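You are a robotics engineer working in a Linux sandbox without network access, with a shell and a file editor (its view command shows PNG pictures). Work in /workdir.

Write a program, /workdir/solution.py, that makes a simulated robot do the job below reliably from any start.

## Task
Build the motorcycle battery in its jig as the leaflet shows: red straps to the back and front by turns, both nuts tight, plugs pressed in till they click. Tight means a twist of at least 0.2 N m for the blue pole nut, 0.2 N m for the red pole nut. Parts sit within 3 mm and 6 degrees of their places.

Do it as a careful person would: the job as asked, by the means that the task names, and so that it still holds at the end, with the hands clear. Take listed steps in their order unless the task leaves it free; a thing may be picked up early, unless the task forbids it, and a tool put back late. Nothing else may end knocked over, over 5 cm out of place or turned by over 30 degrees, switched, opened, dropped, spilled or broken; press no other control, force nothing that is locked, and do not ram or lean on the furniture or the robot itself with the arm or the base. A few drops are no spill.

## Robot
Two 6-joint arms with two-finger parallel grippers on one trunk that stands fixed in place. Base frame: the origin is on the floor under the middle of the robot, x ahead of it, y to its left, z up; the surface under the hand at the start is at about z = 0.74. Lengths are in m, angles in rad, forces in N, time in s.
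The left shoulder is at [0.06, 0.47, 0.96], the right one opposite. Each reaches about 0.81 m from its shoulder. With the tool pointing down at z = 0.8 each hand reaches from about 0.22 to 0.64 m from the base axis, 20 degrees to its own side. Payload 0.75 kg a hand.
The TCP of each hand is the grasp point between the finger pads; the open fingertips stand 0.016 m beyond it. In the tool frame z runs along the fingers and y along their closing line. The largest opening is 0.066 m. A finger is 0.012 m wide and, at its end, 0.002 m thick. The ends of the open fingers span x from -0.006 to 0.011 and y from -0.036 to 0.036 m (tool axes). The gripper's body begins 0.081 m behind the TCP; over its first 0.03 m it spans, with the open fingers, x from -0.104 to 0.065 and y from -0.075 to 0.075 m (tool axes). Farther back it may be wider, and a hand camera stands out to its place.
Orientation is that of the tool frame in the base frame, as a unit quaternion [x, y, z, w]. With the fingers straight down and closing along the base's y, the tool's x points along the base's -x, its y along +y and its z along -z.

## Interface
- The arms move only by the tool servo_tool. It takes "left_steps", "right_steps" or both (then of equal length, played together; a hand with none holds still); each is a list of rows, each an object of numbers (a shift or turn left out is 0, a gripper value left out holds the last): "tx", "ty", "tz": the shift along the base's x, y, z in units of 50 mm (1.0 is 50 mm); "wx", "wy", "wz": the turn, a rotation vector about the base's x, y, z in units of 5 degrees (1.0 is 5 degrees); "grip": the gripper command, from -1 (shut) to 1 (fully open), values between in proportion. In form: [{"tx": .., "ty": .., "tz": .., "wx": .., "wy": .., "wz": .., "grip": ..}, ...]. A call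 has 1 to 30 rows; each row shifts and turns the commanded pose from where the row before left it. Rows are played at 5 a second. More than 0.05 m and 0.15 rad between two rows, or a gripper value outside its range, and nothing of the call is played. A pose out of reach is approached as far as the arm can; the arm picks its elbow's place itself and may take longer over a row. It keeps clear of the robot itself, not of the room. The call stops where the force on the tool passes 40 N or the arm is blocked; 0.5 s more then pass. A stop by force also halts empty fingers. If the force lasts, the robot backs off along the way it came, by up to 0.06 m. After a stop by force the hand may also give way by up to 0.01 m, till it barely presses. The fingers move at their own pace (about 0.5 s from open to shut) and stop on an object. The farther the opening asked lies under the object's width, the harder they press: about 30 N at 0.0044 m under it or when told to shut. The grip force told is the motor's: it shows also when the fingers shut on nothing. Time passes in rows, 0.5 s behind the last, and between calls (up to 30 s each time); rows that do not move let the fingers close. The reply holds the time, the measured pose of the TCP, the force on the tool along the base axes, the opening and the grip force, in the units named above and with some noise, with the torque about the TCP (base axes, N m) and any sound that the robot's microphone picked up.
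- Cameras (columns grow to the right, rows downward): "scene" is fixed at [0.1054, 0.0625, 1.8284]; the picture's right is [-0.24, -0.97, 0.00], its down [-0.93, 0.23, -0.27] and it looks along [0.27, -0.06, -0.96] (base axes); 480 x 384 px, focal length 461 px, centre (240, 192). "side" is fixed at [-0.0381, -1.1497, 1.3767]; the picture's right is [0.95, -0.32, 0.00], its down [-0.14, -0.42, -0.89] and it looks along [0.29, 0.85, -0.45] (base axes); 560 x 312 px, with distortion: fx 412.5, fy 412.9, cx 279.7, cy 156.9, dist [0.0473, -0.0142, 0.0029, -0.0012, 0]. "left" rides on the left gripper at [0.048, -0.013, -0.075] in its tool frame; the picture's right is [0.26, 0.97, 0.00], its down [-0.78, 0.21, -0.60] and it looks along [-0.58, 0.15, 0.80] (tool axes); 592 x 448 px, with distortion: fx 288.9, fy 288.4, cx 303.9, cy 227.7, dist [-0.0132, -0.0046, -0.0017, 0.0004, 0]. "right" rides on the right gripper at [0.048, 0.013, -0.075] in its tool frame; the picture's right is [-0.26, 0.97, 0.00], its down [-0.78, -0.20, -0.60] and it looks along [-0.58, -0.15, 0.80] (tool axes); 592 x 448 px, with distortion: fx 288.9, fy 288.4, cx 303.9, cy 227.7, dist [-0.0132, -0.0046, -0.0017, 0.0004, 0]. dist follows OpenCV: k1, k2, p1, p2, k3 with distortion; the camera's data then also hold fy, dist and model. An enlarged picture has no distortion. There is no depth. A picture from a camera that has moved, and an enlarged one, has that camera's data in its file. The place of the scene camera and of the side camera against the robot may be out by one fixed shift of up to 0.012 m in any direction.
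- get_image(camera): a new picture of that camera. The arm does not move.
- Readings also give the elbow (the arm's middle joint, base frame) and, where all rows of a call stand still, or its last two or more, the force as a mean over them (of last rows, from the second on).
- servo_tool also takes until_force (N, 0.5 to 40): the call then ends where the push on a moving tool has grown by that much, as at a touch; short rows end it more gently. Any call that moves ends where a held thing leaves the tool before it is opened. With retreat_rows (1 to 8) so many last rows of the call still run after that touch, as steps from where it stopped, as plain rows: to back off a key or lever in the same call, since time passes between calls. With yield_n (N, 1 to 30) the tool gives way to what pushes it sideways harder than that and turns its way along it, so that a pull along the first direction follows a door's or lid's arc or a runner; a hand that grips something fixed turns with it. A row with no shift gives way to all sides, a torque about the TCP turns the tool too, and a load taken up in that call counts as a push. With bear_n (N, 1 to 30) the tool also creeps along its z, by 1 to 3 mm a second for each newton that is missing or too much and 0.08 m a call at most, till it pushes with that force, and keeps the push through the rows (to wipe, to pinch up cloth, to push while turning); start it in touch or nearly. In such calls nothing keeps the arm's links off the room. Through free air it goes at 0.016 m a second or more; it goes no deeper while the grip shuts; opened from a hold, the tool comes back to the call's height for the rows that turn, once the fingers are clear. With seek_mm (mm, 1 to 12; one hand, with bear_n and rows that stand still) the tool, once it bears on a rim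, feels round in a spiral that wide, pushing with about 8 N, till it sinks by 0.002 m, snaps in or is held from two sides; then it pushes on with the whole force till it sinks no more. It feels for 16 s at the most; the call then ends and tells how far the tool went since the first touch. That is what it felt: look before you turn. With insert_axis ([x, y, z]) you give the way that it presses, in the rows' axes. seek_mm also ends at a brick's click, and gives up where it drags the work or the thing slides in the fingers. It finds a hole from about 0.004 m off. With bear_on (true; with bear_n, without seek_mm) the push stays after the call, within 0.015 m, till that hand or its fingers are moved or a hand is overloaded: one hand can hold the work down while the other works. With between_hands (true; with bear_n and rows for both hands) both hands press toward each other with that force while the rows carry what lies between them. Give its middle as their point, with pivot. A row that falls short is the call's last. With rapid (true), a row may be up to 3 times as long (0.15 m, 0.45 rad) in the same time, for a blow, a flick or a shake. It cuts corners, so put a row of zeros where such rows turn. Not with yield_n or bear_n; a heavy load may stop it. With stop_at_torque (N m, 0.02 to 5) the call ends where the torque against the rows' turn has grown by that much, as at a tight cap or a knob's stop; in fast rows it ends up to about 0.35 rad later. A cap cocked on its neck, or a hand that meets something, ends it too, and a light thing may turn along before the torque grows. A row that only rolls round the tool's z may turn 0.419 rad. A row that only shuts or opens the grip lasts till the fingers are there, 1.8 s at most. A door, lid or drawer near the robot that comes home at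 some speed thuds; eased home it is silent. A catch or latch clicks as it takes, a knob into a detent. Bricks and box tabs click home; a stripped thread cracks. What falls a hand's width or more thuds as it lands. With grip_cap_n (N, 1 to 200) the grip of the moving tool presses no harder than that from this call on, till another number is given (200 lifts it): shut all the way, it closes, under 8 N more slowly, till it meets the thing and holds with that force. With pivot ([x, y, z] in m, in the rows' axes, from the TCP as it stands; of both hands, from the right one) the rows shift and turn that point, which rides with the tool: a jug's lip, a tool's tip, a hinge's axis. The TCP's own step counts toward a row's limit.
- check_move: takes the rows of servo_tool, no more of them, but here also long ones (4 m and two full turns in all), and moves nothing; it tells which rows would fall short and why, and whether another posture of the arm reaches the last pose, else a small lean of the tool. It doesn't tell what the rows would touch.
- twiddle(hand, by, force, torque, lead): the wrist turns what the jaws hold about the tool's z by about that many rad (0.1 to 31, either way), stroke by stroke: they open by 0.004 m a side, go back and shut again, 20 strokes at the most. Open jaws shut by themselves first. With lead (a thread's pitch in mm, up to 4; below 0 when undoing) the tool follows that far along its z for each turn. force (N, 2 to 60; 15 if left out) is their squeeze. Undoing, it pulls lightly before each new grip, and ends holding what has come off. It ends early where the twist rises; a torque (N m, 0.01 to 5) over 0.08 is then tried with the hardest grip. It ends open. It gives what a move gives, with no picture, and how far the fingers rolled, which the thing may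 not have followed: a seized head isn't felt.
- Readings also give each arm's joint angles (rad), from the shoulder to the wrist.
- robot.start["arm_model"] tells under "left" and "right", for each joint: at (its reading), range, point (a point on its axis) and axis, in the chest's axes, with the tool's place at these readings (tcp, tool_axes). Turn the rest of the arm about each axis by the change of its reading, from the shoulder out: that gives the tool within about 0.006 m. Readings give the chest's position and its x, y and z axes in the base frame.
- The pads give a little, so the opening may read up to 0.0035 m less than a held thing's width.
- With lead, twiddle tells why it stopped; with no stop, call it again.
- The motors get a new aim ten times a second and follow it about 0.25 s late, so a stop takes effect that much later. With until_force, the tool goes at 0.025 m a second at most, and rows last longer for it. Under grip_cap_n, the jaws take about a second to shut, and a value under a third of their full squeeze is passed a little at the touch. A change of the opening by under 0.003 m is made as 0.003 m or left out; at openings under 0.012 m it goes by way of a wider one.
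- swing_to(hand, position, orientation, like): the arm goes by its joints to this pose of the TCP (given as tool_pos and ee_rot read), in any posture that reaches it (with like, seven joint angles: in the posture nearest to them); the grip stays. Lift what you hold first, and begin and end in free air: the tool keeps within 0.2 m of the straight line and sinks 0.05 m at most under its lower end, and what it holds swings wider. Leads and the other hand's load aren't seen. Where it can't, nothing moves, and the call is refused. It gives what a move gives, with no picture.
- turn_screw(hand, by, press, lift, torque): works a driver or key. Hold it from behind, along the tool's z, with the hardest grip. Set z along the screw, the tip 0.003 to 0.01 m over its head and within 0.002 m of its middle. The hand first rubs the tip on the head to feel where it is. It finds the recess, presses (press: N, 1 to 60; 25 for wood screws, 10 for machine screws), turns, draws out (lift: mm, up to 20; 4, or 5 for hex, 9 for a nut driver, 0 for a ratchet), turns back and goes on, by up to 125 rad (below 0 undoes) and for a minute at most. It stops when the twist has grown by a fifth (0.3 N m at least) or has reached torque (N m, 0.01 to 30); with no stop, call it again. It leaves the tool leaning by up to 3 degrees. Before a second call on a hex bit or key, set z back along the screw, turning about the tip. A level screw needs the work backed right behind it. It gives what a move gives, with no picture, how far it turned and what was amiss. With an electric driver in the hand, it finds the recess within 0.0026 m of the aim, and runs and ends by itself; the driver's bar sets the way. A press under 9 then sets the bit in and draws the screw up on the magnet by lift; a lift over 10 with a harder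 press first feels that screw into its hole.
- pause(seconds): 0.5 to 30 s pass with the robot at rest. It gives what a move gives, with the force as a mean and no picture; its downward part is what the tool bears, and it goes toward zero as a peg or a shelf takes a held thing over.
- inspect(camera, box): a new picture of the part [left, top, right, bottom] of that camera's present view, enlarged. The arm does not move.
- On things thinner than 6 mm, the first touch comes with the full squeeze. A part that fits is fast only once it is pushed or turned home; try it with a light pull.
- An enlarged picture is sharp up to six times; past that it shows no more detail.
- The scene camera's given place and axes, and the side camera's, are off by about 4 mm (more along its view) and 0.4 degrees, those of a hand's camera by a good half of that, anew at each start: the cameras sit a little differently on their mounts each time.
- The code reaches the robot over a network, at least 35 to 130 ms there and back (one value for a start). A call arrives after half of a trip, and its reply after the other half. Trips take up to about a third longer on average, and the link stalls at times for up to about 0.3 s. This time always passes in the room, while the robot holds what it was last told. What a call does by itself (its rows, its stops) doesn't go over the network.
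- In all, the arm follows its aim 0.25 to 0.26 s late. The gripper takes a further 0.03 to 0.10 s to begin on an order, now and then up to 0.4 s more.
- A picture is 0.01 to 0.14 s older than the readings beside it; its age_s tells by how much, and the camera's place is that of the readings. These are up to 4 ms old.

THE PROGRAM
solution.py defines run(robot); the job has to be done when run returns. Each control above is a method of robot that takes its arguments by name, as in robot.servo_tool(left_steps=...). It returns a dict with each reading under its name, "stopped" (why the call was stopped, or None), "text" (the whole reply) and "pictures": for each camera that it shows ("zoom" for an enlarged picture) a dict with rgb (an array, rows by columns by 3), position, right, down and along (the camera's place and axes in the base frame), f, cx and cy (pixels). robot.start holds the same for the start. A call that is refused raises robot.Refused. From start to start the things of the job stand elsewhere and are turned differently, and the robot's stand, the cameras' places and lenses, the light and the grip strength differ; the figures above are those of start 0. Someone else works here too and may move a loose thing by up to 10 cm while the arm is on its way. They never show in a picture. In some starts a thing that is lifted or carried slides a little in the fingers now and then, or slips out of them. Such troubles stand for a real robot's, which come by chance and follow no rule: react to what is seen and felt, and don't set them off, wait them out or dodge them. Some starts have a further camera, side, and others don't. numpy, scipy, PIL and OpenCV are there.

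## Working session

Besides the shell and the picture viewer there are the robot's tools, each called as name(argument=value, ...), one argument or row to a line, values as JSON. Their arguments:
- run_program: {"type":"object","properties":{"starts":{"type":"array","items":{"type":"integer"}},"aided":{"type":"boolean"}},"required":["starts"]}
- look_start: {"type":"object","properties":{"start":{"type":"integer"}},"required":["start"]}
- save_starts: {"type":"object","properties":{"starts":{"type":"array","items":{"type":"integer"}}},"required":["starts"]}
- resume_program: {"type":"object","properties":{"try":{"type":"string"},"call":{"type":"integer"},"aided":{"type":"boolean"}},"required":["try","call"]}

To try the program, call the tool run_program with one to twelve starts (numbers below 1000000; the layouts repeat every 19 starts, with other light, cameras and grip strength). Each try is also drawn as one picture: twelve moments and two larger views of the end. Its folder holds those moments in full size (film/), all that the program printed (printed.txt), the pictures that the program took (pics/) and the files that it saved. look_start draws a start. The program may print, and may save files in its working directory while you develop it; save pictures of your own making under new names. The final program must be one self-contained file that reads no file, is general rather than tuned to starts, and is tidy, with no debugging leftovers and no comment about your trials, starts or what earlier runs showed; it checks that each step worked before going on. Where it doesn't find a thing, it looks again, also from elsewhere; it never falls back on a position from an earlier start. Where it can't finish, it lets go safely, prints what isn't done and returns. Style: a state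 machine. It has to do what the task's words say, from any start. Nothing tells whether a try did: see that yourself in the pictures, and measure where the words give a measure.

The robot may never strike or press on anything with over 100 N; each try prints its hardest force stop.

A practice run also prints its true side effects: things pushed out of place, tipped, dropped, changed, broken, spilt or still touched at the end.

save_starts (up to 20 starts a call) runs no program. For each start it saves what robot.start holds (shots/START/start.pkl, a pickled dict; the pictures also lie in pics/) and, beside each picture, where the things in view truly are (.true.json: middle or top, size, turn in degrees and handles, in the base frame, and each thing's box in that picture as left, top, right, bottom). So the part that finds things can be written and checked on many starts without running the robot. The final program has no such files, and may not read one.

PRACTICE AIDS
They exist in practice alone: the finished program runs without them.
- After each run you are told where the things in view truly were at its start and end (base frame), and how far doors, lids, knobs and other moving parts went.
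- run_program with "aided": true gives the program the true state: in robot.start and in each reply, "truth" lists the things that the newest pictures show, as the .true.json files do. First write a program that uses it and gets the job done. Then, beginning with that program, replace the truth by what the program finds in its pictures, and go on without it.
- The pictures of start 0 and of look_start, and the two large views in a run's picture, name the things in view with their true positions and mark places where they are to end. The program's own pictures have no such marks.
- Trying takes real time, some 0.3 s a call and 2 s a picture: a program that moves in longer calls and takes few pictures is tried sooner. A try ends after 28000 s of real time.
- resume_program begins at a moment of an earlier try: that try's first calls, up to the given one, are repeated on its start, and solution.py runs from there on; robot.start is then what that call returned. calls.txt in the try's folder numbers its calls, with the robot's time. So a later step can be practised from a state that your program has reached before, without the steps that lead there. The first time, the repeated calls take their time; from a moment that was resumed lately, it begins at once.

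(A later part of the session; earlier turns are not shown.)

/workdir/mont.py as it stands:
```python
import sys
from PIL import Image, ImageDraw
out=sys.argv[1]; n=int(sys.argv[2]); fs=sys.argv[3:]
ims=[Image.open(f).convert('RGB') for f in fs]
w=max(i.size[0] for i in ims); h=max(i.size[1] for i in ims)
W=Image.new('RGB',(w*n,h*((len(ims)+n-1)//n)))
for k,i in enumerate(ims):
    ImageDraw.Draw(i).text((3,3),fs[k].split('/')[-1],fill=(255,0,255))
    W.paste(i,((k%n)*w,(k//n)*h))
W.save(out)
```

```bash
cd /workdir; d=$(ls -d runs/* | tail -1); cat $d/printed.txt; ls $d/pics
```

```text
left cmd [0.05 0.   0.  ] [0. 0. 0.] got [0.0477 0.0012 0.0001] [-0.34 -0.12  0.34] at [0.3291 0.0633 1.0549] F [-2.9, 3.9, -1.2] None pics [] t 1.0 real 0.48
time_s: 1.0
left_tool_pos: [0.3291, 0.0633, 1.0549]
left_ee_rot: [-0.001, 1.0, 0.004, -0.003]
left_contact_force: [-2.9, 3.9, -1.2]
left_torque: [-0.04, -0.04, -0.01]
left_opening: 0.0659
left_gripper_force: 0.0
left_joint angles: [0.986, 0.499, 0.0, 0.873, 0.002, 1.78, 0.986]
left_elbow: [0.168, 0.3069, 1.195]
right_tool_pos: [0.3209, -0.1463, 1.0573]
right_ee_rot: [-0.002, 1.0, -0.005, -0.003]
right_contact_force: [0.8, 0.5, 0.4]
right_torque: [-0.01, -0.01, 0.0]
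right_opening: 0.0659
right_gripper_force: 0.0
right_joint angles: [0.892, 0.202, 0.0, 1.318, 0.0, 1.635, 0.887]
right_elbow: [0.1351, -0.3782, 1.242]
left joints allow a turn about the tool's z of: [4.014, -1.92]
chest position: [-0.0001, 0.0, 0.9599]
chest axes: [[1.0, 0.0, 0.0], [0.0, 1.0, 0.0], [0.0, 0.0, 1.0]]
dict_keys(['stopped', 'text', 'time_s', 'left_tool_pos', 'left_ee_rot', 'left_contact_force', 'left_torque', 'left_opening', 'left_gripper_force', 'left_joint angles', 'left_elbow', 'right_tool_pos', 'right_ee_rot', 'right_contact_force', 'right_torque', 'right_opening', 'right_gripper_force', 'right_joint angles', 'right_elbow', "left joints allow a turn about the tool's z of", 'chest position', 'chest axes', 'truth', 'pictures'])
left cmd [0 0 0] [0. 0. 0.] got [ 0.0003 -0.0005  0.    ] [-0.    0.   -0.11] at [0.3294 0.0628 1.0549] F [-2.6, 3.9, -2.7] None pics [] t 1.8 real 0.33
left cmd [0 0 0] [0. 0. 0.] got [0. 0. 0.] [0. 0. 0.] at [0.3294 0.0628 1.0549] F [-2.6, 2.7, -1.6] None pics [] t 2.6 real 0.34
left cmd [0 0 0] [0. 0. 0.] got [ 0.0001 -0.0001  0.0001] [-0.11  0.    0.  ] at [0.3295 0.0627 1.055 ] F [-1.8, 2.6, -1.2] None pics [] t 3.4 real 0.33
left cmd [0.001 0.    0.   ] [0. 0. 0.] got [ 0.0006 -0.0007  0.0004] [ 0.11  0.   -0.11] at [0.3301 0.062  1.0554] F [-1.8, 4.4, -1.4] None pics [] t 4.2 real 0.30
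left cmd [0.001 0.    0.   ] [0. 0. 0.] got [ 0.0001 -0.0001 -0.0002] [0. 0. 0.] at [0.3302 0.0619 1.0552] F [-2.5, 3.5, -1.6] None pics [] t 5.0 real 0.44
left cmd [0.001 0.    0.   ] [0. 0. 0.] got [ 0.0011  0.0006 -0.0002] [-0.    0.   -0.11] at [0.3313 0.0625 1.055 ] F [-3.1, 3.6, -2.3] None pics [] t 5.8 real 0.45
left cmd [0.001 0.    0.   ] [0. 0. 0.] got [ 0.0011 -0.0007  0.0005] [0. 0. 0.] at [0.3324 0.0618 1.0555] F [-2.5, 3.4, -2.7] None pics [] t 6.5 real 0.67
left cmd [-0.001  0.     0.   ] [0. 0. 0.] got [ 0.001   0.0004 -0.0006] [0. 0. 0.] at [0.3334 0.0622 1.0549] F [-2.0, 3.5, -1.8] None pics [] t 7.3 real 0.39
left cmd [-0.001  0.     0.   ] [0. 0. 0.] got [ 0.     -0.0001  0.    ] [0. 0. 0.] at [0.3334 0.0621 1.0549] F [-1.6, 1.9, -1.2] None pics [] t 8.1 real 0.36
left cmd [-0.001  0.     0.   ] [0. 0. 0.] got [0. 0. 0.] [0. 0. 0.] at [0.3334 0.0621 1.0549] F [0.0, 1.1, -0.3] None pics [] t 8.9 real 0.40
left cmd [-0.001  0.     0.   ] [0. 0. 0.] got [-0.0005 -0.0003  0.    ] [0. 0. 0.] at [0.3329 0.0618 1.0549] F [1.6, -1.2, 2.1] None pics [] t 9.7 real 0.40
left cmd [0.    0.002 0.   ] [0. 0. 0.] got [-0.0007  0.0009 -0.0031] [0.46 0.34 0.  ] at [0.3322 0.0627 1.0518] F [2.8, -3.8, 1.9] None pics [] t 10.5 real 0.46
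left cmd [0.    0.002 0.   ] [0. 0. 0.] got [-0.0008  0.0011 -0.0024] [0.34 0.23 0.11] at [0.3314 0.0638 1.0494] F [2.3, -3.6, 1.8] None pics [] t 11.3 real 0.45
left cmd [0.    0.002 0.   ] [0. 0. 0.] got [ 0.0001  0.0016 -0.0022] [ 0.34  0.23 -0.11] at [0.3315 0.0654 1.0472] F [3.6, -5.4, 1.4] None pics [] t 12.1 real 0.55
left cmd [0.    0.002 0.   ] [0. 0. 0.] got [0.0002 0.002  0.    ] [0. 0. 0.] at [0.3317 0.0674 1.0472] F [3.2, -4.8, 1.5] None pics [] t 12.9 real 0.35
left cmd [ 0.    -0.002  0.   ] [0. 0. 0.] got [0.0004 0.0003 0.0003] [-0.11  0.    0.  ] at [0.3321 0.0677 1.0475] F [-0.3, 0.5, -1.8] None pics [] t 13.7 real 0.50
left cmd [ 0.    -0.002  0.   ] [0. 0. 0.] got [ 0.0007 -0.001   0.0027] [-0.34 -0.34 -0.  ] at [0.3328 0.0667 1.0502] F [-0.9, 2.1, -1.7] None pics [] t 14.5 real 0.51
left cmd [ 0.    -0.002  0.   ] [0. 0. 0.] got [-0.0008 -0.0011  0.0017] [-0.11 -0.12  0.11] at [0.332  0.0656 1.0519] F [-1.5, 2.6, -1.3] None pics [] t 15.2 real 0.33
left cmd [ 0.    -0.002  0.   ] [0. 0. 0.] got [-0.0002 -0.0024  0.0029] [-0.46 -0.34 -0.  ] at [0.3318 0.0632 1.0548] F [-3.6, 4.1, -2.3] None pics [] t 16.0 real 0.60
left cmd [ 0.     0.    -0.002] [0. 0. 0.] got [ 0.0001 -0.0002  0.0001] [0. 0. 0.] at [0.3319 0.063  1.0549] F [-1.9, 2.1, -0.5] None pics [] t 16.8 real 0.50
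left cmd [ 0.     0.    -0.002] [0. 0. 0.] got [ 0.0002 -0.0006 -0.0037] [0.11 0.11 0.  ] at [0.3321 0.0624 1.0512] F [1.7, -1.8, 1.6] None pics [] t 17.6 real 0.49
left cmd [ 0.     0.    -0.002] [0. 0. 0.] got [ 0.     -0.0004 -0.0022] [-0.11  0.    0.  ] at [0.3321 0.062  1.049 ] F [1.4, -1.8, 1.6] None pics [] t 18.4 real 0.37
left cmd [ 0.     0.    -0.002] [0. 0. 0.] got [ 0.0002  0.     -0.0029] [ 0.23  0.   -0.12] at [0.3323 0.062  1.0461] F [0.9, -1.9, 1.1] None pics [] t 19.2 real 0.35
left cmd [0.    0.    0.002] [0. 0. 0.] got [-0.0001  0.0001 -0.0001] [0.   0.11 0.  ] at [0.3322 0.0621 1.046 ] F [0.1, 0.5, -0.6] None pics [] t 20.0 real 0.36
left cmd [0.    0.    0.002] [0. 0. 0.] got [-0.0006  0.0007  0.0026] [ 0.11 -0.   -0.  ] at [0.3316 0.0628 1.0486] F [-1.7, 3.8, -1.1] None pics [] t 20.8 real 0.35
left cmd [0.    0.    0.002] [0. 0. 0.] got [-0.0003  0.0004  0.0004] [0.12 0.11 0.11] at [0.3313 0.0632 1.049 ] F [-1.7, 2.5, -1.8] None pics [] t 21.6 real 0.37
left cmd [0.    0.    0.002] [0. 0. 0.] got [0.     0.0002 0.0036] [-0.12 -0.11 -0.11] at [0.3313 0.0634 1.0526] F [-1.1, 2.8, -1.9] None pics [] t 22.4 real 0.35
left cmd [ 0.03 -0.04 -0.13] [0. 0. 0.] got [ 0.0261 -0.0382 -0.1242] [-0.46 -0.23  0.  ] at [0.3574 0.0252 0.9284] F [-0.3, 0.5, 0.1] None pics [] t 24.0 real 0.83
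0.7542848587036133 dict_keys(['stopped', 'text', 'taken', 'truth', 'pictures']) taken
0.7292513847351074 dict_keys(['stopped', 'text', '1.94 times; it has an f, cx and cy of its own', 'truth', 'pictures']) 1.94 times; it has an f, cx and cy of its own
left cmd [0 0 0] [0. 0. 0.] got [-0.0001  0.     -0.0043] [ 0.34  0.23 -0.  ] at [0.3573 0.0252 0.9241] F [-1.3, 3.2, -0.4] None pics [] t 25.1 real 0.38
left cmd [0 0 0] [0. 0. 0.] got [ 0.0005 -0.0007  0.    ] [-0.34 -0.23  0.  ] at [0.3578 0.0245 0.9241] F [0.3, -1.5, 0.3] None pics [] t 26.2 real 0.39
left cmd [0.   0.3  0.01] [0. 0. 0.] got [0.0015 0.2955 0.0108] [0.12 0.92 0.23] at [0.3593 0.32   0.9349] F [2.4, -1.7, -0.7] None pics [] t 29.1 real 1.68
right hand would fall short: row 1 (row 1: the arm is stretched; short by 0.304 m and 0.0 rad; no clear posture reaches the last pose from here)
time_s: 30.9
left_tool_pos: [0.3588, 0.3203, 0.9344]
left_ee_rot: [0.0, 1.0, 0.005, -0.012]
left_contact_force: [2.6, -0.4, 0.6]
left_mean force: [2.5, -0.95, 0.01]
left_torque: [0.05, 0.04, -0.01]
left_opening: 0.0655
left_gripper_force: 0.0
left_joint angles: [0.464, 0.024, 0.0, 1.976, 0.002, 1.169, 0.463]
left_elbow: [0.12, 0.4402, 1.2591]
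right_tool_pos: [0.3206, -0.1466, 1.0569]
right_ee_rot: [-0.002, 1.0, -0.005, -0.003]
right_contact_force: [-0.8, -0.7, 0.0]
right_mean force: [0.06, -0.02, 0.08]
right_torque: [-0.06, 0.0, 0.02]
right_opening: 0.0659
right_gripper_force: 0.1
right_joint angles: [0.892, 0.202, 0.0, 1.319, 0.0, 1.634, 0.887]
right_elbow: [0.1341, -0.378, 1.242]
chest position: [-0.0001, 0.0, 0.9599]
chest axes: [[1.0, 0.0, 0.0], [0.0, 1.0, 0.0], [0.0, 0.0, 1.0]]
['Refused', 'start']
000_left.json
000_left.png
000_right.json
000_right.png
000_scene.json
000_scene.png
000_side.json
000_side.png
034_left.json
034_left.png
035_zoom.json
035_zoom.png
037_left.json
037_left.png
039_left.json
039_left.png
042_left.json
042_left.png
```

```bash
cd /workdir; d=$(ls -d runs/* | tail -1); python3 mont.py /tmp/a.png 3 $d/pics/03*.png $d/pics/04*.png
```

```text
(no output)
```

View /tmp/a.png

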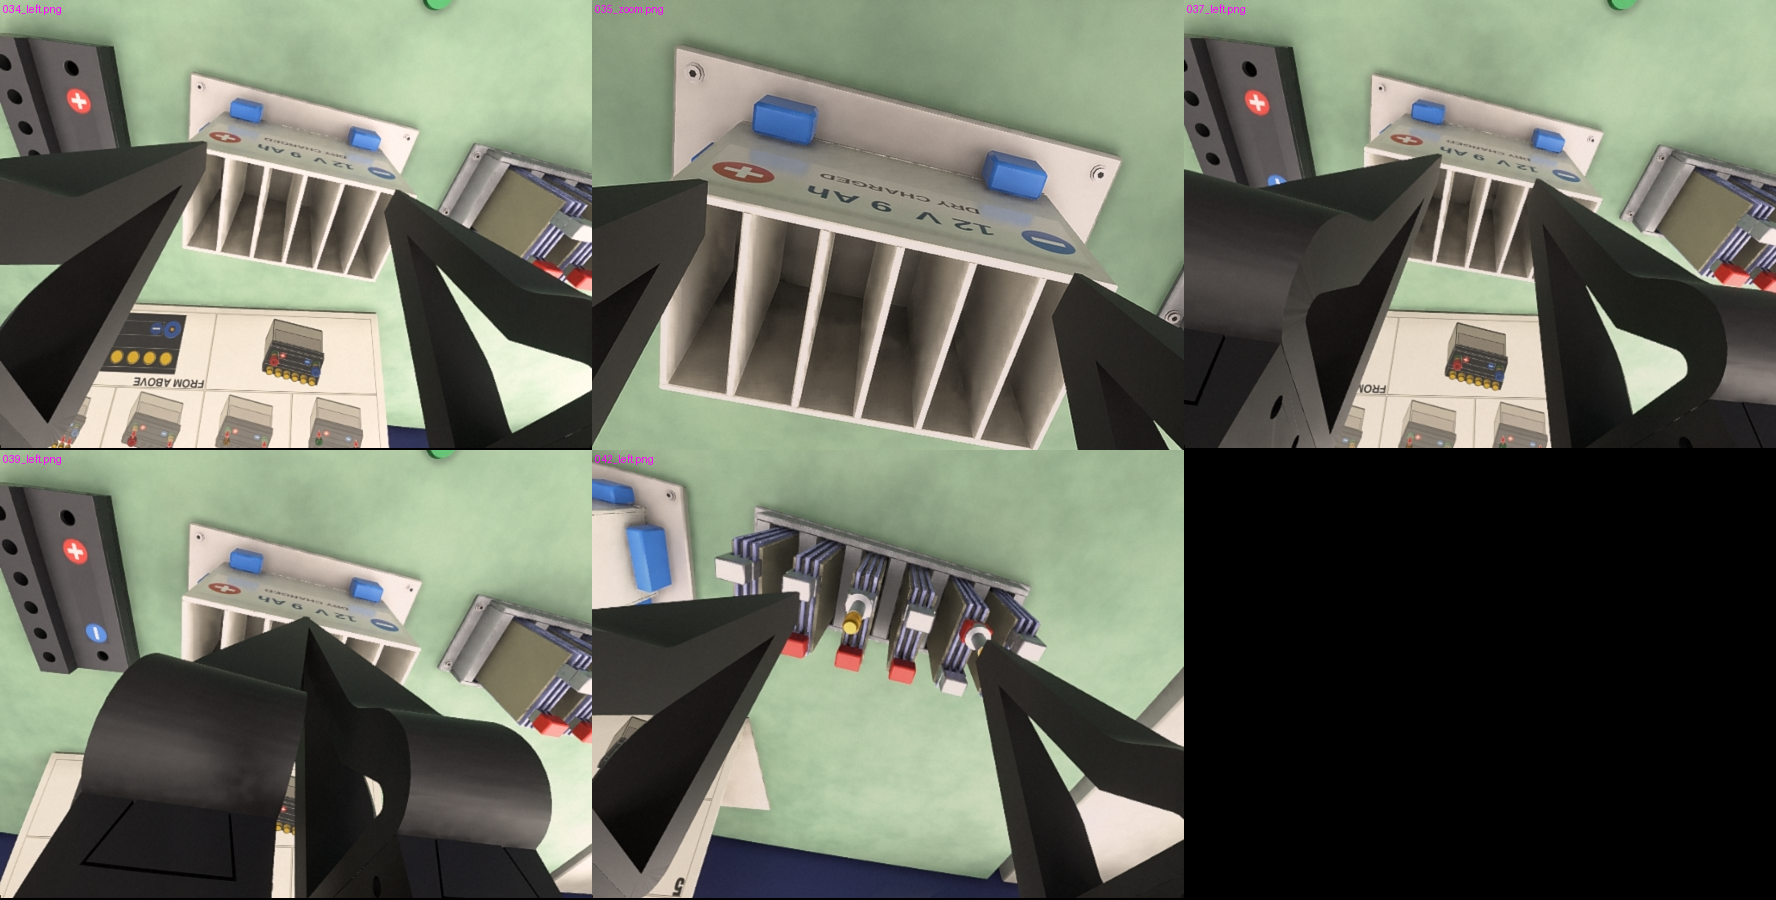

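```bash
mkdir -p /workdir/dev; cd /workdir/dev; cat > base.py <<'E'
import numpy as np, time, pickle
from scipy.spatial.transform import Rotation as Rot
np.set_printoptions(precision=4, suppress=True, linewidth=200)
SIDE={'left':-1,'right':1}
L1,L2,L3,OFF=np.hypot(0.3,0.06),0.3,0.1997,np.arctan2(0.06,0.3)
def rx(a): c,s=np.cos(a),np.sin(a); return np.array([[1,0,0],[0,c,-s],[0,s,c]])
def ry(a): c,s=np.cos(a),np.sin(a); return np.array([[c,0,s],[0,1,0],[-s,0,c]])
def rz(a): c,s=np.cos(a),np.sin(a); return np.array([[c,-s,0],[s,c,0],[0,0,1]])
def shoulder(h): return np.array([0.06,-0.47*SIDE[h],0.96])
def fk(h,q):
    s=SIDE[h]; A=rz(s*q[0])
    e=shoulder(h)+A@ry(q[1]+OFF)[:,2]*L1
    B=A@ry(q[1]+q[2]); w=e+B[:,2]*L2
    R=B@rz(s*q[3])@ry(q[4])@rz(s*q[5])
    return w+R[:,2]*L3,R
def ik(h,p,R):
    s=SIDE[h]; w=p-R[:,2]*L3-shoulder(h); d=np.linalg.norm(w)
    if d>L1+L2-1e-4: return None
    hd=np.arctan2(w[1],w[0])
    a=np.arctan2(np.hypot(w[0],w[1]),w[2])
    b=np.arccos((L1**2+d*d-L2**2)/(2*L1*d)); c=np.arccos((L2**2+d*d-L1**2)/(2*L2*d))
    q1=a-b-OFF; q2=a+c-q1
    M=(rz(hd)@ry(q1+q2)).T@R
    return np.array([s*hd,q1,q2,s*np.arctan2(M[1,2],M[0,2]),np.arccos(np.clip(M[2,2],-1,1)),s*np.arctan2(M[2,1],-M[2,0])])
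DOWN=ry(np.pi)
def rv(R): return Rot.from_matrix(R).as_rotvec()
def Rv(v): return Rot.from_rotvec(v).as_matrix()
def row(d,w,grip=None):
    a=np.array(d)/0.05; b=np.degrees(w)/5
    r=dict(tx=float(a[0]),ty=float(a[1]),tz=float(a[2]),wx=float(b[0]),wy=float(b[1]),wz=float(b[2]))
    if grip is not None: r['grip']=float(grip)
    return r
class Bot:
    def __init__(s,robot):
        s.robot=robot; s.r=robot.start; s.log=[]; s.pics=[]
        s.cmd={h:s.pose(h) for h in SIDE}
    def pose(s,h): return np.array(s.r[h+'_tool_pos']),Rot.from_quat(s.r[h+'_ee_rot']).as_matrix()
    def q(s,h): return np.delete(np.array(s.r[h+'_joint angles']),2)
    def play(s,h,poses,grip=None,**k):
        rows=[]; p0,R0=s.cmd[h]
        for p,R in poses:
            rows.append(row(p-p0,rv(R@R0.T),grip)); p0,R0=p,R
        for i in range(0,len(rows),30):
            s.r=s.robot.servo_tool(**{h+'_steps':rows[i:i+30]},**k)
            if s.r['stopped']: print('STOP',s.r['stopped']); break
        s.cmd[h]=(p0,R0)
        s.log.append(dict(h=h,cmd=s.cmd[h],r={k:v for k,v in s.r.items() if k not in('pictures','truth')}))
        return s.r
    def go(s,h,p,R,grip=None,step=0.03,**k):
        p0,R0=s.cmd[h]; p=np.array(p,float); w=rv(R@R0.T)
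        n=max(1,int(np.ceil(max(np.linalg.norm(p-p0)/step,np.linalg.norm(w)/0.13))))
        return s.play(h,[(p0+(p-p0)*t,Rv(w*t)@R0) for t in np.arange(1,n+1)/n],grip,**k)
    def pic(s,cam,box=None,tag=''):
        r=s.robot.get_image(camera=cam) if box is None else s.robot.inspect(camera=cam,box=[int(b) for b in box])
        p=dict(r['pictures']['zoom' if box is not None else cam]); p['cam']=cam; p['tag']=tag; p['truth']=r.get('truth')
        p['r']={k:v for k,v in s.r.items() if k not in('pictures','truth')}
        s.pics.append(p); return p
    def save(s): pickle.dump(dict(log=s.log,pics=s.pics),open('data.pkl','wb'))
def project(P,X):
    d=np.atleast_2d(X)-P['position']; z=d@P['along']
    return np.stack([P['cx']+P['f']*(d@P['right'])/z,P['cy']+P.get('fy',P['f'])*(d@P['down'])/z],1)
def aim(h,target,yaw,lean,dist,off=0.3):
    "tool pose whose camera sees target at dist, off rad from tool z toward the fingers"
    R=rz(yaw)@ry(-lean)@DOWN
    cam=np.array([0.048,0.013*SIDE[h],-0.075]); d=np.array([-np.sin(off),-0.08*SIDE[h],np.cos(off)])
    return np.array(target)-R@(cam+d*dist),R
E
cat > e1.py <<'E'
def run(robot):
    b=Bot(robot)
    for h in SIDE: print(h,b.q(h),ik(h,*b.pose(h)),fk(h,b.q(h))[0],b.pose(h)[0])
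    def views(h,T,lst,tag,half=0.1):
        for yaw,lean,dist in lst:
            p,R=aim(h,T,np.radians(yaw),np.radians(lean),dist)
            q=ik(h,p,R); print(tag,yaw,lean,dist,p,q)
            if q is None or abs(q[5])>3 or q[4]>2.15: continue
            p0,R0=b.cmd[h]
            b.go(h,[p0[0],p0[1],max(p0[2],0.98)],R0)
            b.go(h,[p[0],p[1],max(p[2],0.98)],R)
            b.go(h,p,R)
            P=b.pic(h,tag=tag)
            u=project(P,T)[0]; w=289*half/dist
            b.pic(h,[max(0,u[0]-w),max(0,u[1]-w*.75),min(592,u[0]+w),min(448,u[1]+w*.75)],tag=tag)
    b.go('right',[0.25,-0.45,1.0],DOWN)
    views('left',[0.39,0.02,0.83],[(0,-15,0.24),(0,15,0.23),(0,40,0.26),(-60,0,0.22),(-90,20,0.25),(-150,0,0.24),(60,0,0.24)],'case',0.11)
    views('left',[0.39,0.34,0.85],[(0,-15,0.2),(0,20,0.2),(0,45,0.22),(-90,0,0.2),(90,0,0.2),(150,0,0.2)],'rack',0.07)
    b.go('left',[0.3,0.3,1.0],DOWN)
    views('right',[0.424,-0.155,0.76],[(0,-15,0.2),(0,20,0.2),(45,35,0.2),(90,0,0.2),(90,35,0.2),(-60,0,0.2)],'cover',0.1)
    views('right',[0.33,-0.33,0.76],[(0,-15,0.16),(30,20,0.16),(45,45,0.16)],'tray',0.07)
    views('right',[0.28,-0.22,0.75],[(0,-15,0.14),(30,20,0.14),(45,45,0.14)],'nut',0.055)
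    views('right',[0.337,-0.44,0.75],[(0,-15,0.13),(0,35,0.13)],'seal',0.04)
    b.save()
E
cat base.py e1.py > ../solution.py
```

```text
(no output)
```

run_program(
  starts=[0],
  aided=true,
)

```text
start 0: the program ran to its end; ended at 124 s after 117 calls; force stops 0; side effects: none; picture: runs/005_start0/film.png
truly, at the start (base frame, m): minus end group middle [0.39, 0.302, 0.816], turned -90.0 degrees; small plate group middle [0.39, 0.41, 0.8], turned -90.0 degrees; small plate group middle [0.39, 0.23, 0.8], turned -90.0 degrees; small plate group middle [0.39, 0.338, 0.8], turned -90.0 degrees; small plate group middle [0.39, 0.266, 0.8], turned -90.0 degrees; plus end group middle [0.39, 0.374, 0.816], turned 90.0 degrees; small battery cover middle [0.424, -0.155, 0.758], turned -174.0 degrees; post seal middle [0.257, 0.112, 0.744], turned -129.0 degrees; terminal bush middle [0.246, -0.205, 0.744], turned 84.0 degrees; post seal middle [0.337, -0.44, 0.744], turned 69.0 degrees; terminal bush middle [0.519, 0.029, 0.744], turned -179.0 degrees; blue pole nut middle [0.377, -0.248, 0.747], turned 30.0 degrees; red pole nut middle [0.306, -0.234, 0.747], turned -73.0 degrees; filler plug middle [0.294, -0.313, 0.759], turned -90.0 degrees; filler plug middle [0.33, -0.313, 0.759], turned -90.0 degrees; filler plug middle [0.366, -0.313, 0.759], turned -90.0 degrees
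truly, at the end (base frame, m): minus end group middle [0.39, 0.302, 0.816], turned -90.0 degrees; small plate group middle [0.39, 0.41, 0.8], turned -90.0 degrees; small plate group middle [0.39, 0.23, 0.8], turned -90.0 degrees; small plate group middle [0.39, 0.338, 0.8], turned -90.0 degrees; small plate group middle [0.39, 0.266, 0.8], turned -90.0 degrees; plus end group middle [0.39, 0.374, 0.816], turned 90.0 degrees; small battery cover middle [0.424, -0.155, 0.758], turned -174.0 degrees; post seal middle [0.257, 0.112, 0.744], turned -129.0 degrees; terminal bush middle [0.246, -0.205, 0.744], turned 84.0 degrees; post seal middle [0.337, -0.44, 0.744], turned 69.0 degrees; terminal bush middle [0.519, 0.029, 0.744], turned -179.0 degrees; blue pole nut middle [0.377, -0.248, 0.747], turned 30.0 degrees; red pole nut middle [0.306, -0.234, 0.747], turned -73.0 degrees; filler plug middle [0.294, -0.313, 0.759], turned -90.0 degrees; filler plug middle [0.33, -0.313, 0.759], turned -90.0 degrees; filler plug middle [0.366, -0.313, 0.759], turned -90.0 degrees
14 0.0618 1.0546] [0.2814 0.0621 1.0548]
right [0.892 0.202 1.318 0.    1.635 0.887] [ 0.8932  0.2001  1.3207 -0.0016  1.6324  0.8891] [ 0.3211 -0.1463  1.0574] [ 0.3209 -0.1463  1.0574]
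case 0 -15 0.24 [0.4078 0.0138 0.985 ] None
case 0 15 0.23 [0.3333 0.0146 0.9646] [ 1.118   0.5487  1.1127 -0.2398  1.3693  1.1531]
case 0 40 0.26 [0.2565 0.0122 0.9443] [ 1.4231  0.4435  1.4954 -0.7513  1.1983  1.7067]
case -60 0 0.22 [0.3775 0.0324 0.9652] [ 0.9431  0.7101  0.8056  0.      1.6259 -0.1041]
case -90 20 0.25 [0.383  0.1004 0.9751] [ 0.7507  0.3104  1.4773  0.2807  1.1262 -0.9124]
case -150 0 0.24 [0.4068 0.0368 0.9843] [ 0.8957  0.833   0.514   0.      1.7946 -1.7222]
case 60 0 0.24 [ 0.3839 -0.003   0.9843] None
rack 0 -15 0.2 [0.4093 0.337  0.965 ] [0.3203 0.2514 1.5816 0.0816 1.5577 0.309 ]
rack 0 20 0.2 [0.3399 0.337  0.9553] [ 0.5612 -0.2764  2.2662 -0.241   0.8674  0.6912]
rack 0 45 0.22 [0.2824 0.3354 0.9336] [ 1.0281 -0.4723  2.6853 -1.0498  0.7728  1.7597]
rack -90 0 0.2 [0.387  0.3511 0.9661] [ 0.3487  0.0098  1.8784  0.      1.2534 -1.2221]
rack 90 0 0.2 [0.393  0.3289 0.9661] [ 0.4008  0.0526  1.8252 -0.      1.2638  1.9716]
rack 150 0 0.2 [0.4011 0.337  0.9661] [ 0.3716  0.0665  1.8075 -0.      1.2676  2.9896]
cover 0 -15 0.2 [ 0.4433 -0.152   0.875 ] [0.6313 0.7454 1.0672 0.1534 1.5423 0.6104]
cover 0 20 0.2 [ 0.3739 -0.152   0.8653] [ 0.9132  0.3344  1.842  -0.3927  0.7859  1.1677]
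cover 45 35 0.2 [ 0.3684 -0.2064  0.8487] [ 0.6767  0.1535  2.3173  0.7833  0.0883 -0.8706]
cover 90 0 0.2 [ 0.421  -0.1661  0.8761] [ 0.6997  0.4997  1.4783  0.      1.1636 -0.8711]
cover 90 35 0.2 [ 0.421  -0.2307  0.8487] [ 0.3328  0.368   1.9599  0.86    0.7971 -1.8533]
cover -60 0 0.2 [ 0.421  -0.1439  0.8761] [ 0.7346  0.5465  1.3974 -0.      1.1977  1.7818]
tray 0 -15 0.16 [ 0.3508 -0.3302  0.835 ] [0.3875 0.3031 1.9997 0.1109 1.0845 0.3236]
tray 30 20 0.16 [ 0.3076 -0.3432  0.8334] [ 0.4571 -0.0858  2.6006  0.0825  0.2793 -0.1418]
tray 45 45 0.16 [ 0.2916 -0.3687  0.8156] [ 0.0109  0.0902  2.901   2.2433  0.6843 -2.975 ]
nut 0 -15 0.14 [ 0.3016 -0.2218  0.805 ] [0.7023 0.4068 1.9575 0.2015 0.9885 0.5734]
nut 30 20 0.14 [ 0.2689 -0.2285  0.8075] [ 0.9454  0.127   2.4589 -0.5456  0.2732  0.928 ]
nut 45 45 0.14 [ 0.2552 -0.2473  0.7962] [ 0.9106  0.2454  2.8147 -3.0049  0.7046  3.1259]
seal 0 -15 0.13 [ 0.359  -0.4426  0.795 ] [0.078  0.3586 2.096  0.0248 0.9483 0.0609]
seal 0 35 0.13 [ 0.3166 -0.4426  0.7958] [ 0.1905  0.0877  2.8571 -2.8714  0.4191  3.0505]
```

```bash
cd /workdir; d=$(ls -d runs/* | tail -1); cat $d/printed.txt; ls $d/pics/*zoom.png | wc -l; python3 mont.py /tmp/a.png 3 $(ls $d/pics/*zoom.png | head -9);  python3 mont.py /tmp/b.png 3 $(ls $d/pics/*zoom.png | tail -n +10 | head -9); python3 mont.py /tmp/c.png 3 $(ls $d/pics/*zoom.png | tail -n +19)
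```

```text
left [1.073 0.394 1.042 0.002 1.723 1.07 ] [1.0734 0.3919 1.0448 0.0003 1.7211 1.0694] [0.2814 0.0618 1.0546] [0.2814 0.0621 1.0548]
right [0.892 0.202 1.318 0.    1.635 0.887] [ 0.8932  0.2001  1.3207 -0.0016  1.6324  0.8891] [ 0.3211 -0.1463  1.0574] [ 0.3209 -0.1463  1.0574]
case 0 -15 0.24 [0.4078 0.0138 0.985 ] None
case 0 15 0.23 [0.3333 0.0146 0.9646] [ 1.118   0.5487  1.1127 -0.2398  1.3693  1.1531]
case 0 40 0.26 [0.2565 0.0122 0.9443] [ 1.4231  0.4435  1.4954 -0.7513  1.1983  1.7067]
case -60 0 0.22 [0.3775 0.0324 0.9652] [ 0.9431  0.7101  0.8056  0.      1.6259 -0.1041]
case -90 20 0.25 [0.383  0.1004 0.9751] [ 0.7507  0.3104  1.4773  0.2807  1.1262 -0.9124]
case -150 0 0.24 [0.4068 0.0368 0.9843] [ 0.8957  0.833   0.514   0.      1.7946 -1.7222]
case 60 0 0.24 [ 0.3839 -0.003   0.9843] None
rack 0 -15 0.2 [0.4093 0.337  0.965 ] [0.3203 0.2514 1.5816 0.0816 1.5577 0.309 ]
rack 0 20 0.2 [0.3399 0.337  0.9553] [ 0.5612 -0.2764  2.2662 -0.241   0.8674  0.6912]
rack 0 45 0.22 [0.2824 0.3354 0.9336] [ 1.0281 -0.4723  2.6853 -1.0498  0.7728  1.7597]
rack -90 0 0.2 [0.387  0.3511 0.9661] [ 0.3487  0.0098  1.8784  0.      1.2534 -1.2221]
rack 90 0 0.2 [0.393  0.3289 0.9661] [ 0.4008  0.0526  1.8252 -0.      1.2638  1.9716]
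rack 150 0 0.2 [0.4011 0.337  0.9661] [ 0.3716  0.0665  1.8075 -0.      1.2676  2.9896]
cover 0 -15 0.2 [ 0.4433 -0.152   0.875 ] [0.6313 0.7454 1.0672 0.1534 1.5423 0.6104]
cover 0 20 0.2 [ 0.3739 -0.152   0.8653] [ 0.9132  0.3344  1.842  -0.3927  0.7859  1.1677]
cover 45 35 0.2 [ 0.3684 -0.2064  0.8487] [ 0.6767  0.1535  2.3173  0.7833  0.0883 -0.8706]
cover 90 0 0.2 [ 0.421  -0.1661  0.8761] [ 0.6997  0.4997  1.4783  0.      1.1636 -0.8711]
cover 90 35 0.2 [ 0.421  -0.2307  0.8487] [ 0.3328  0.368   1.9599  0.86    0.7971 -1.8533]
cover -60 0 0.2 [ 0.421  -0.1439  0.8761] [ 0.7346  0.5465  1.3974 -0.      1.1977  1.7818]
tray 0 -15 0.16 [ 0.3508 -0.3302  0.835 ] [0.3875 0.3031 1.9997 0.1109 1.0845 0.3236]
tray 30 20 0.16 [ 0.3076 -0.3432  0.8334] [ 0.4571 -0.0858  2.6006  0.0825  0.2793 -0.1418]
tray 45 45 0.16 [ 0.2916 -0.3687  0.8156] [ 0.0109  0.0902  2.901   2.2433  0.6843 -2.975 ]
nut 0 -15 0.14 [ 0.3016 -0.2218  0.805 ] [0.7023 0.4068 1.9575 0.2015 0.9885 0.5734]
nut 30 20 0.14 [ 0.2689 -0.2285  0.8075] [ 0.9454  0.127   2.4589 -0.5456  0.2732  0.928 ]
nut 45 45 0.14 [ 0.2552 -0.2473  0.7962] [ 0.9106  0.2454  2.8147 -3.0049  0.7046  3.1259]
seal 0 -15 0.13 [ 0.359  -0.4426  0.795 ] [0.078  0.3586 2.096  0.0248 0.9483 0.0609]
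seal 0 35 0.13 [ 0.3166 -0.4426  0.7958] [ 0.1905  0.0877  2.8571 -2.8714  0.4191  3.0505]
23
```

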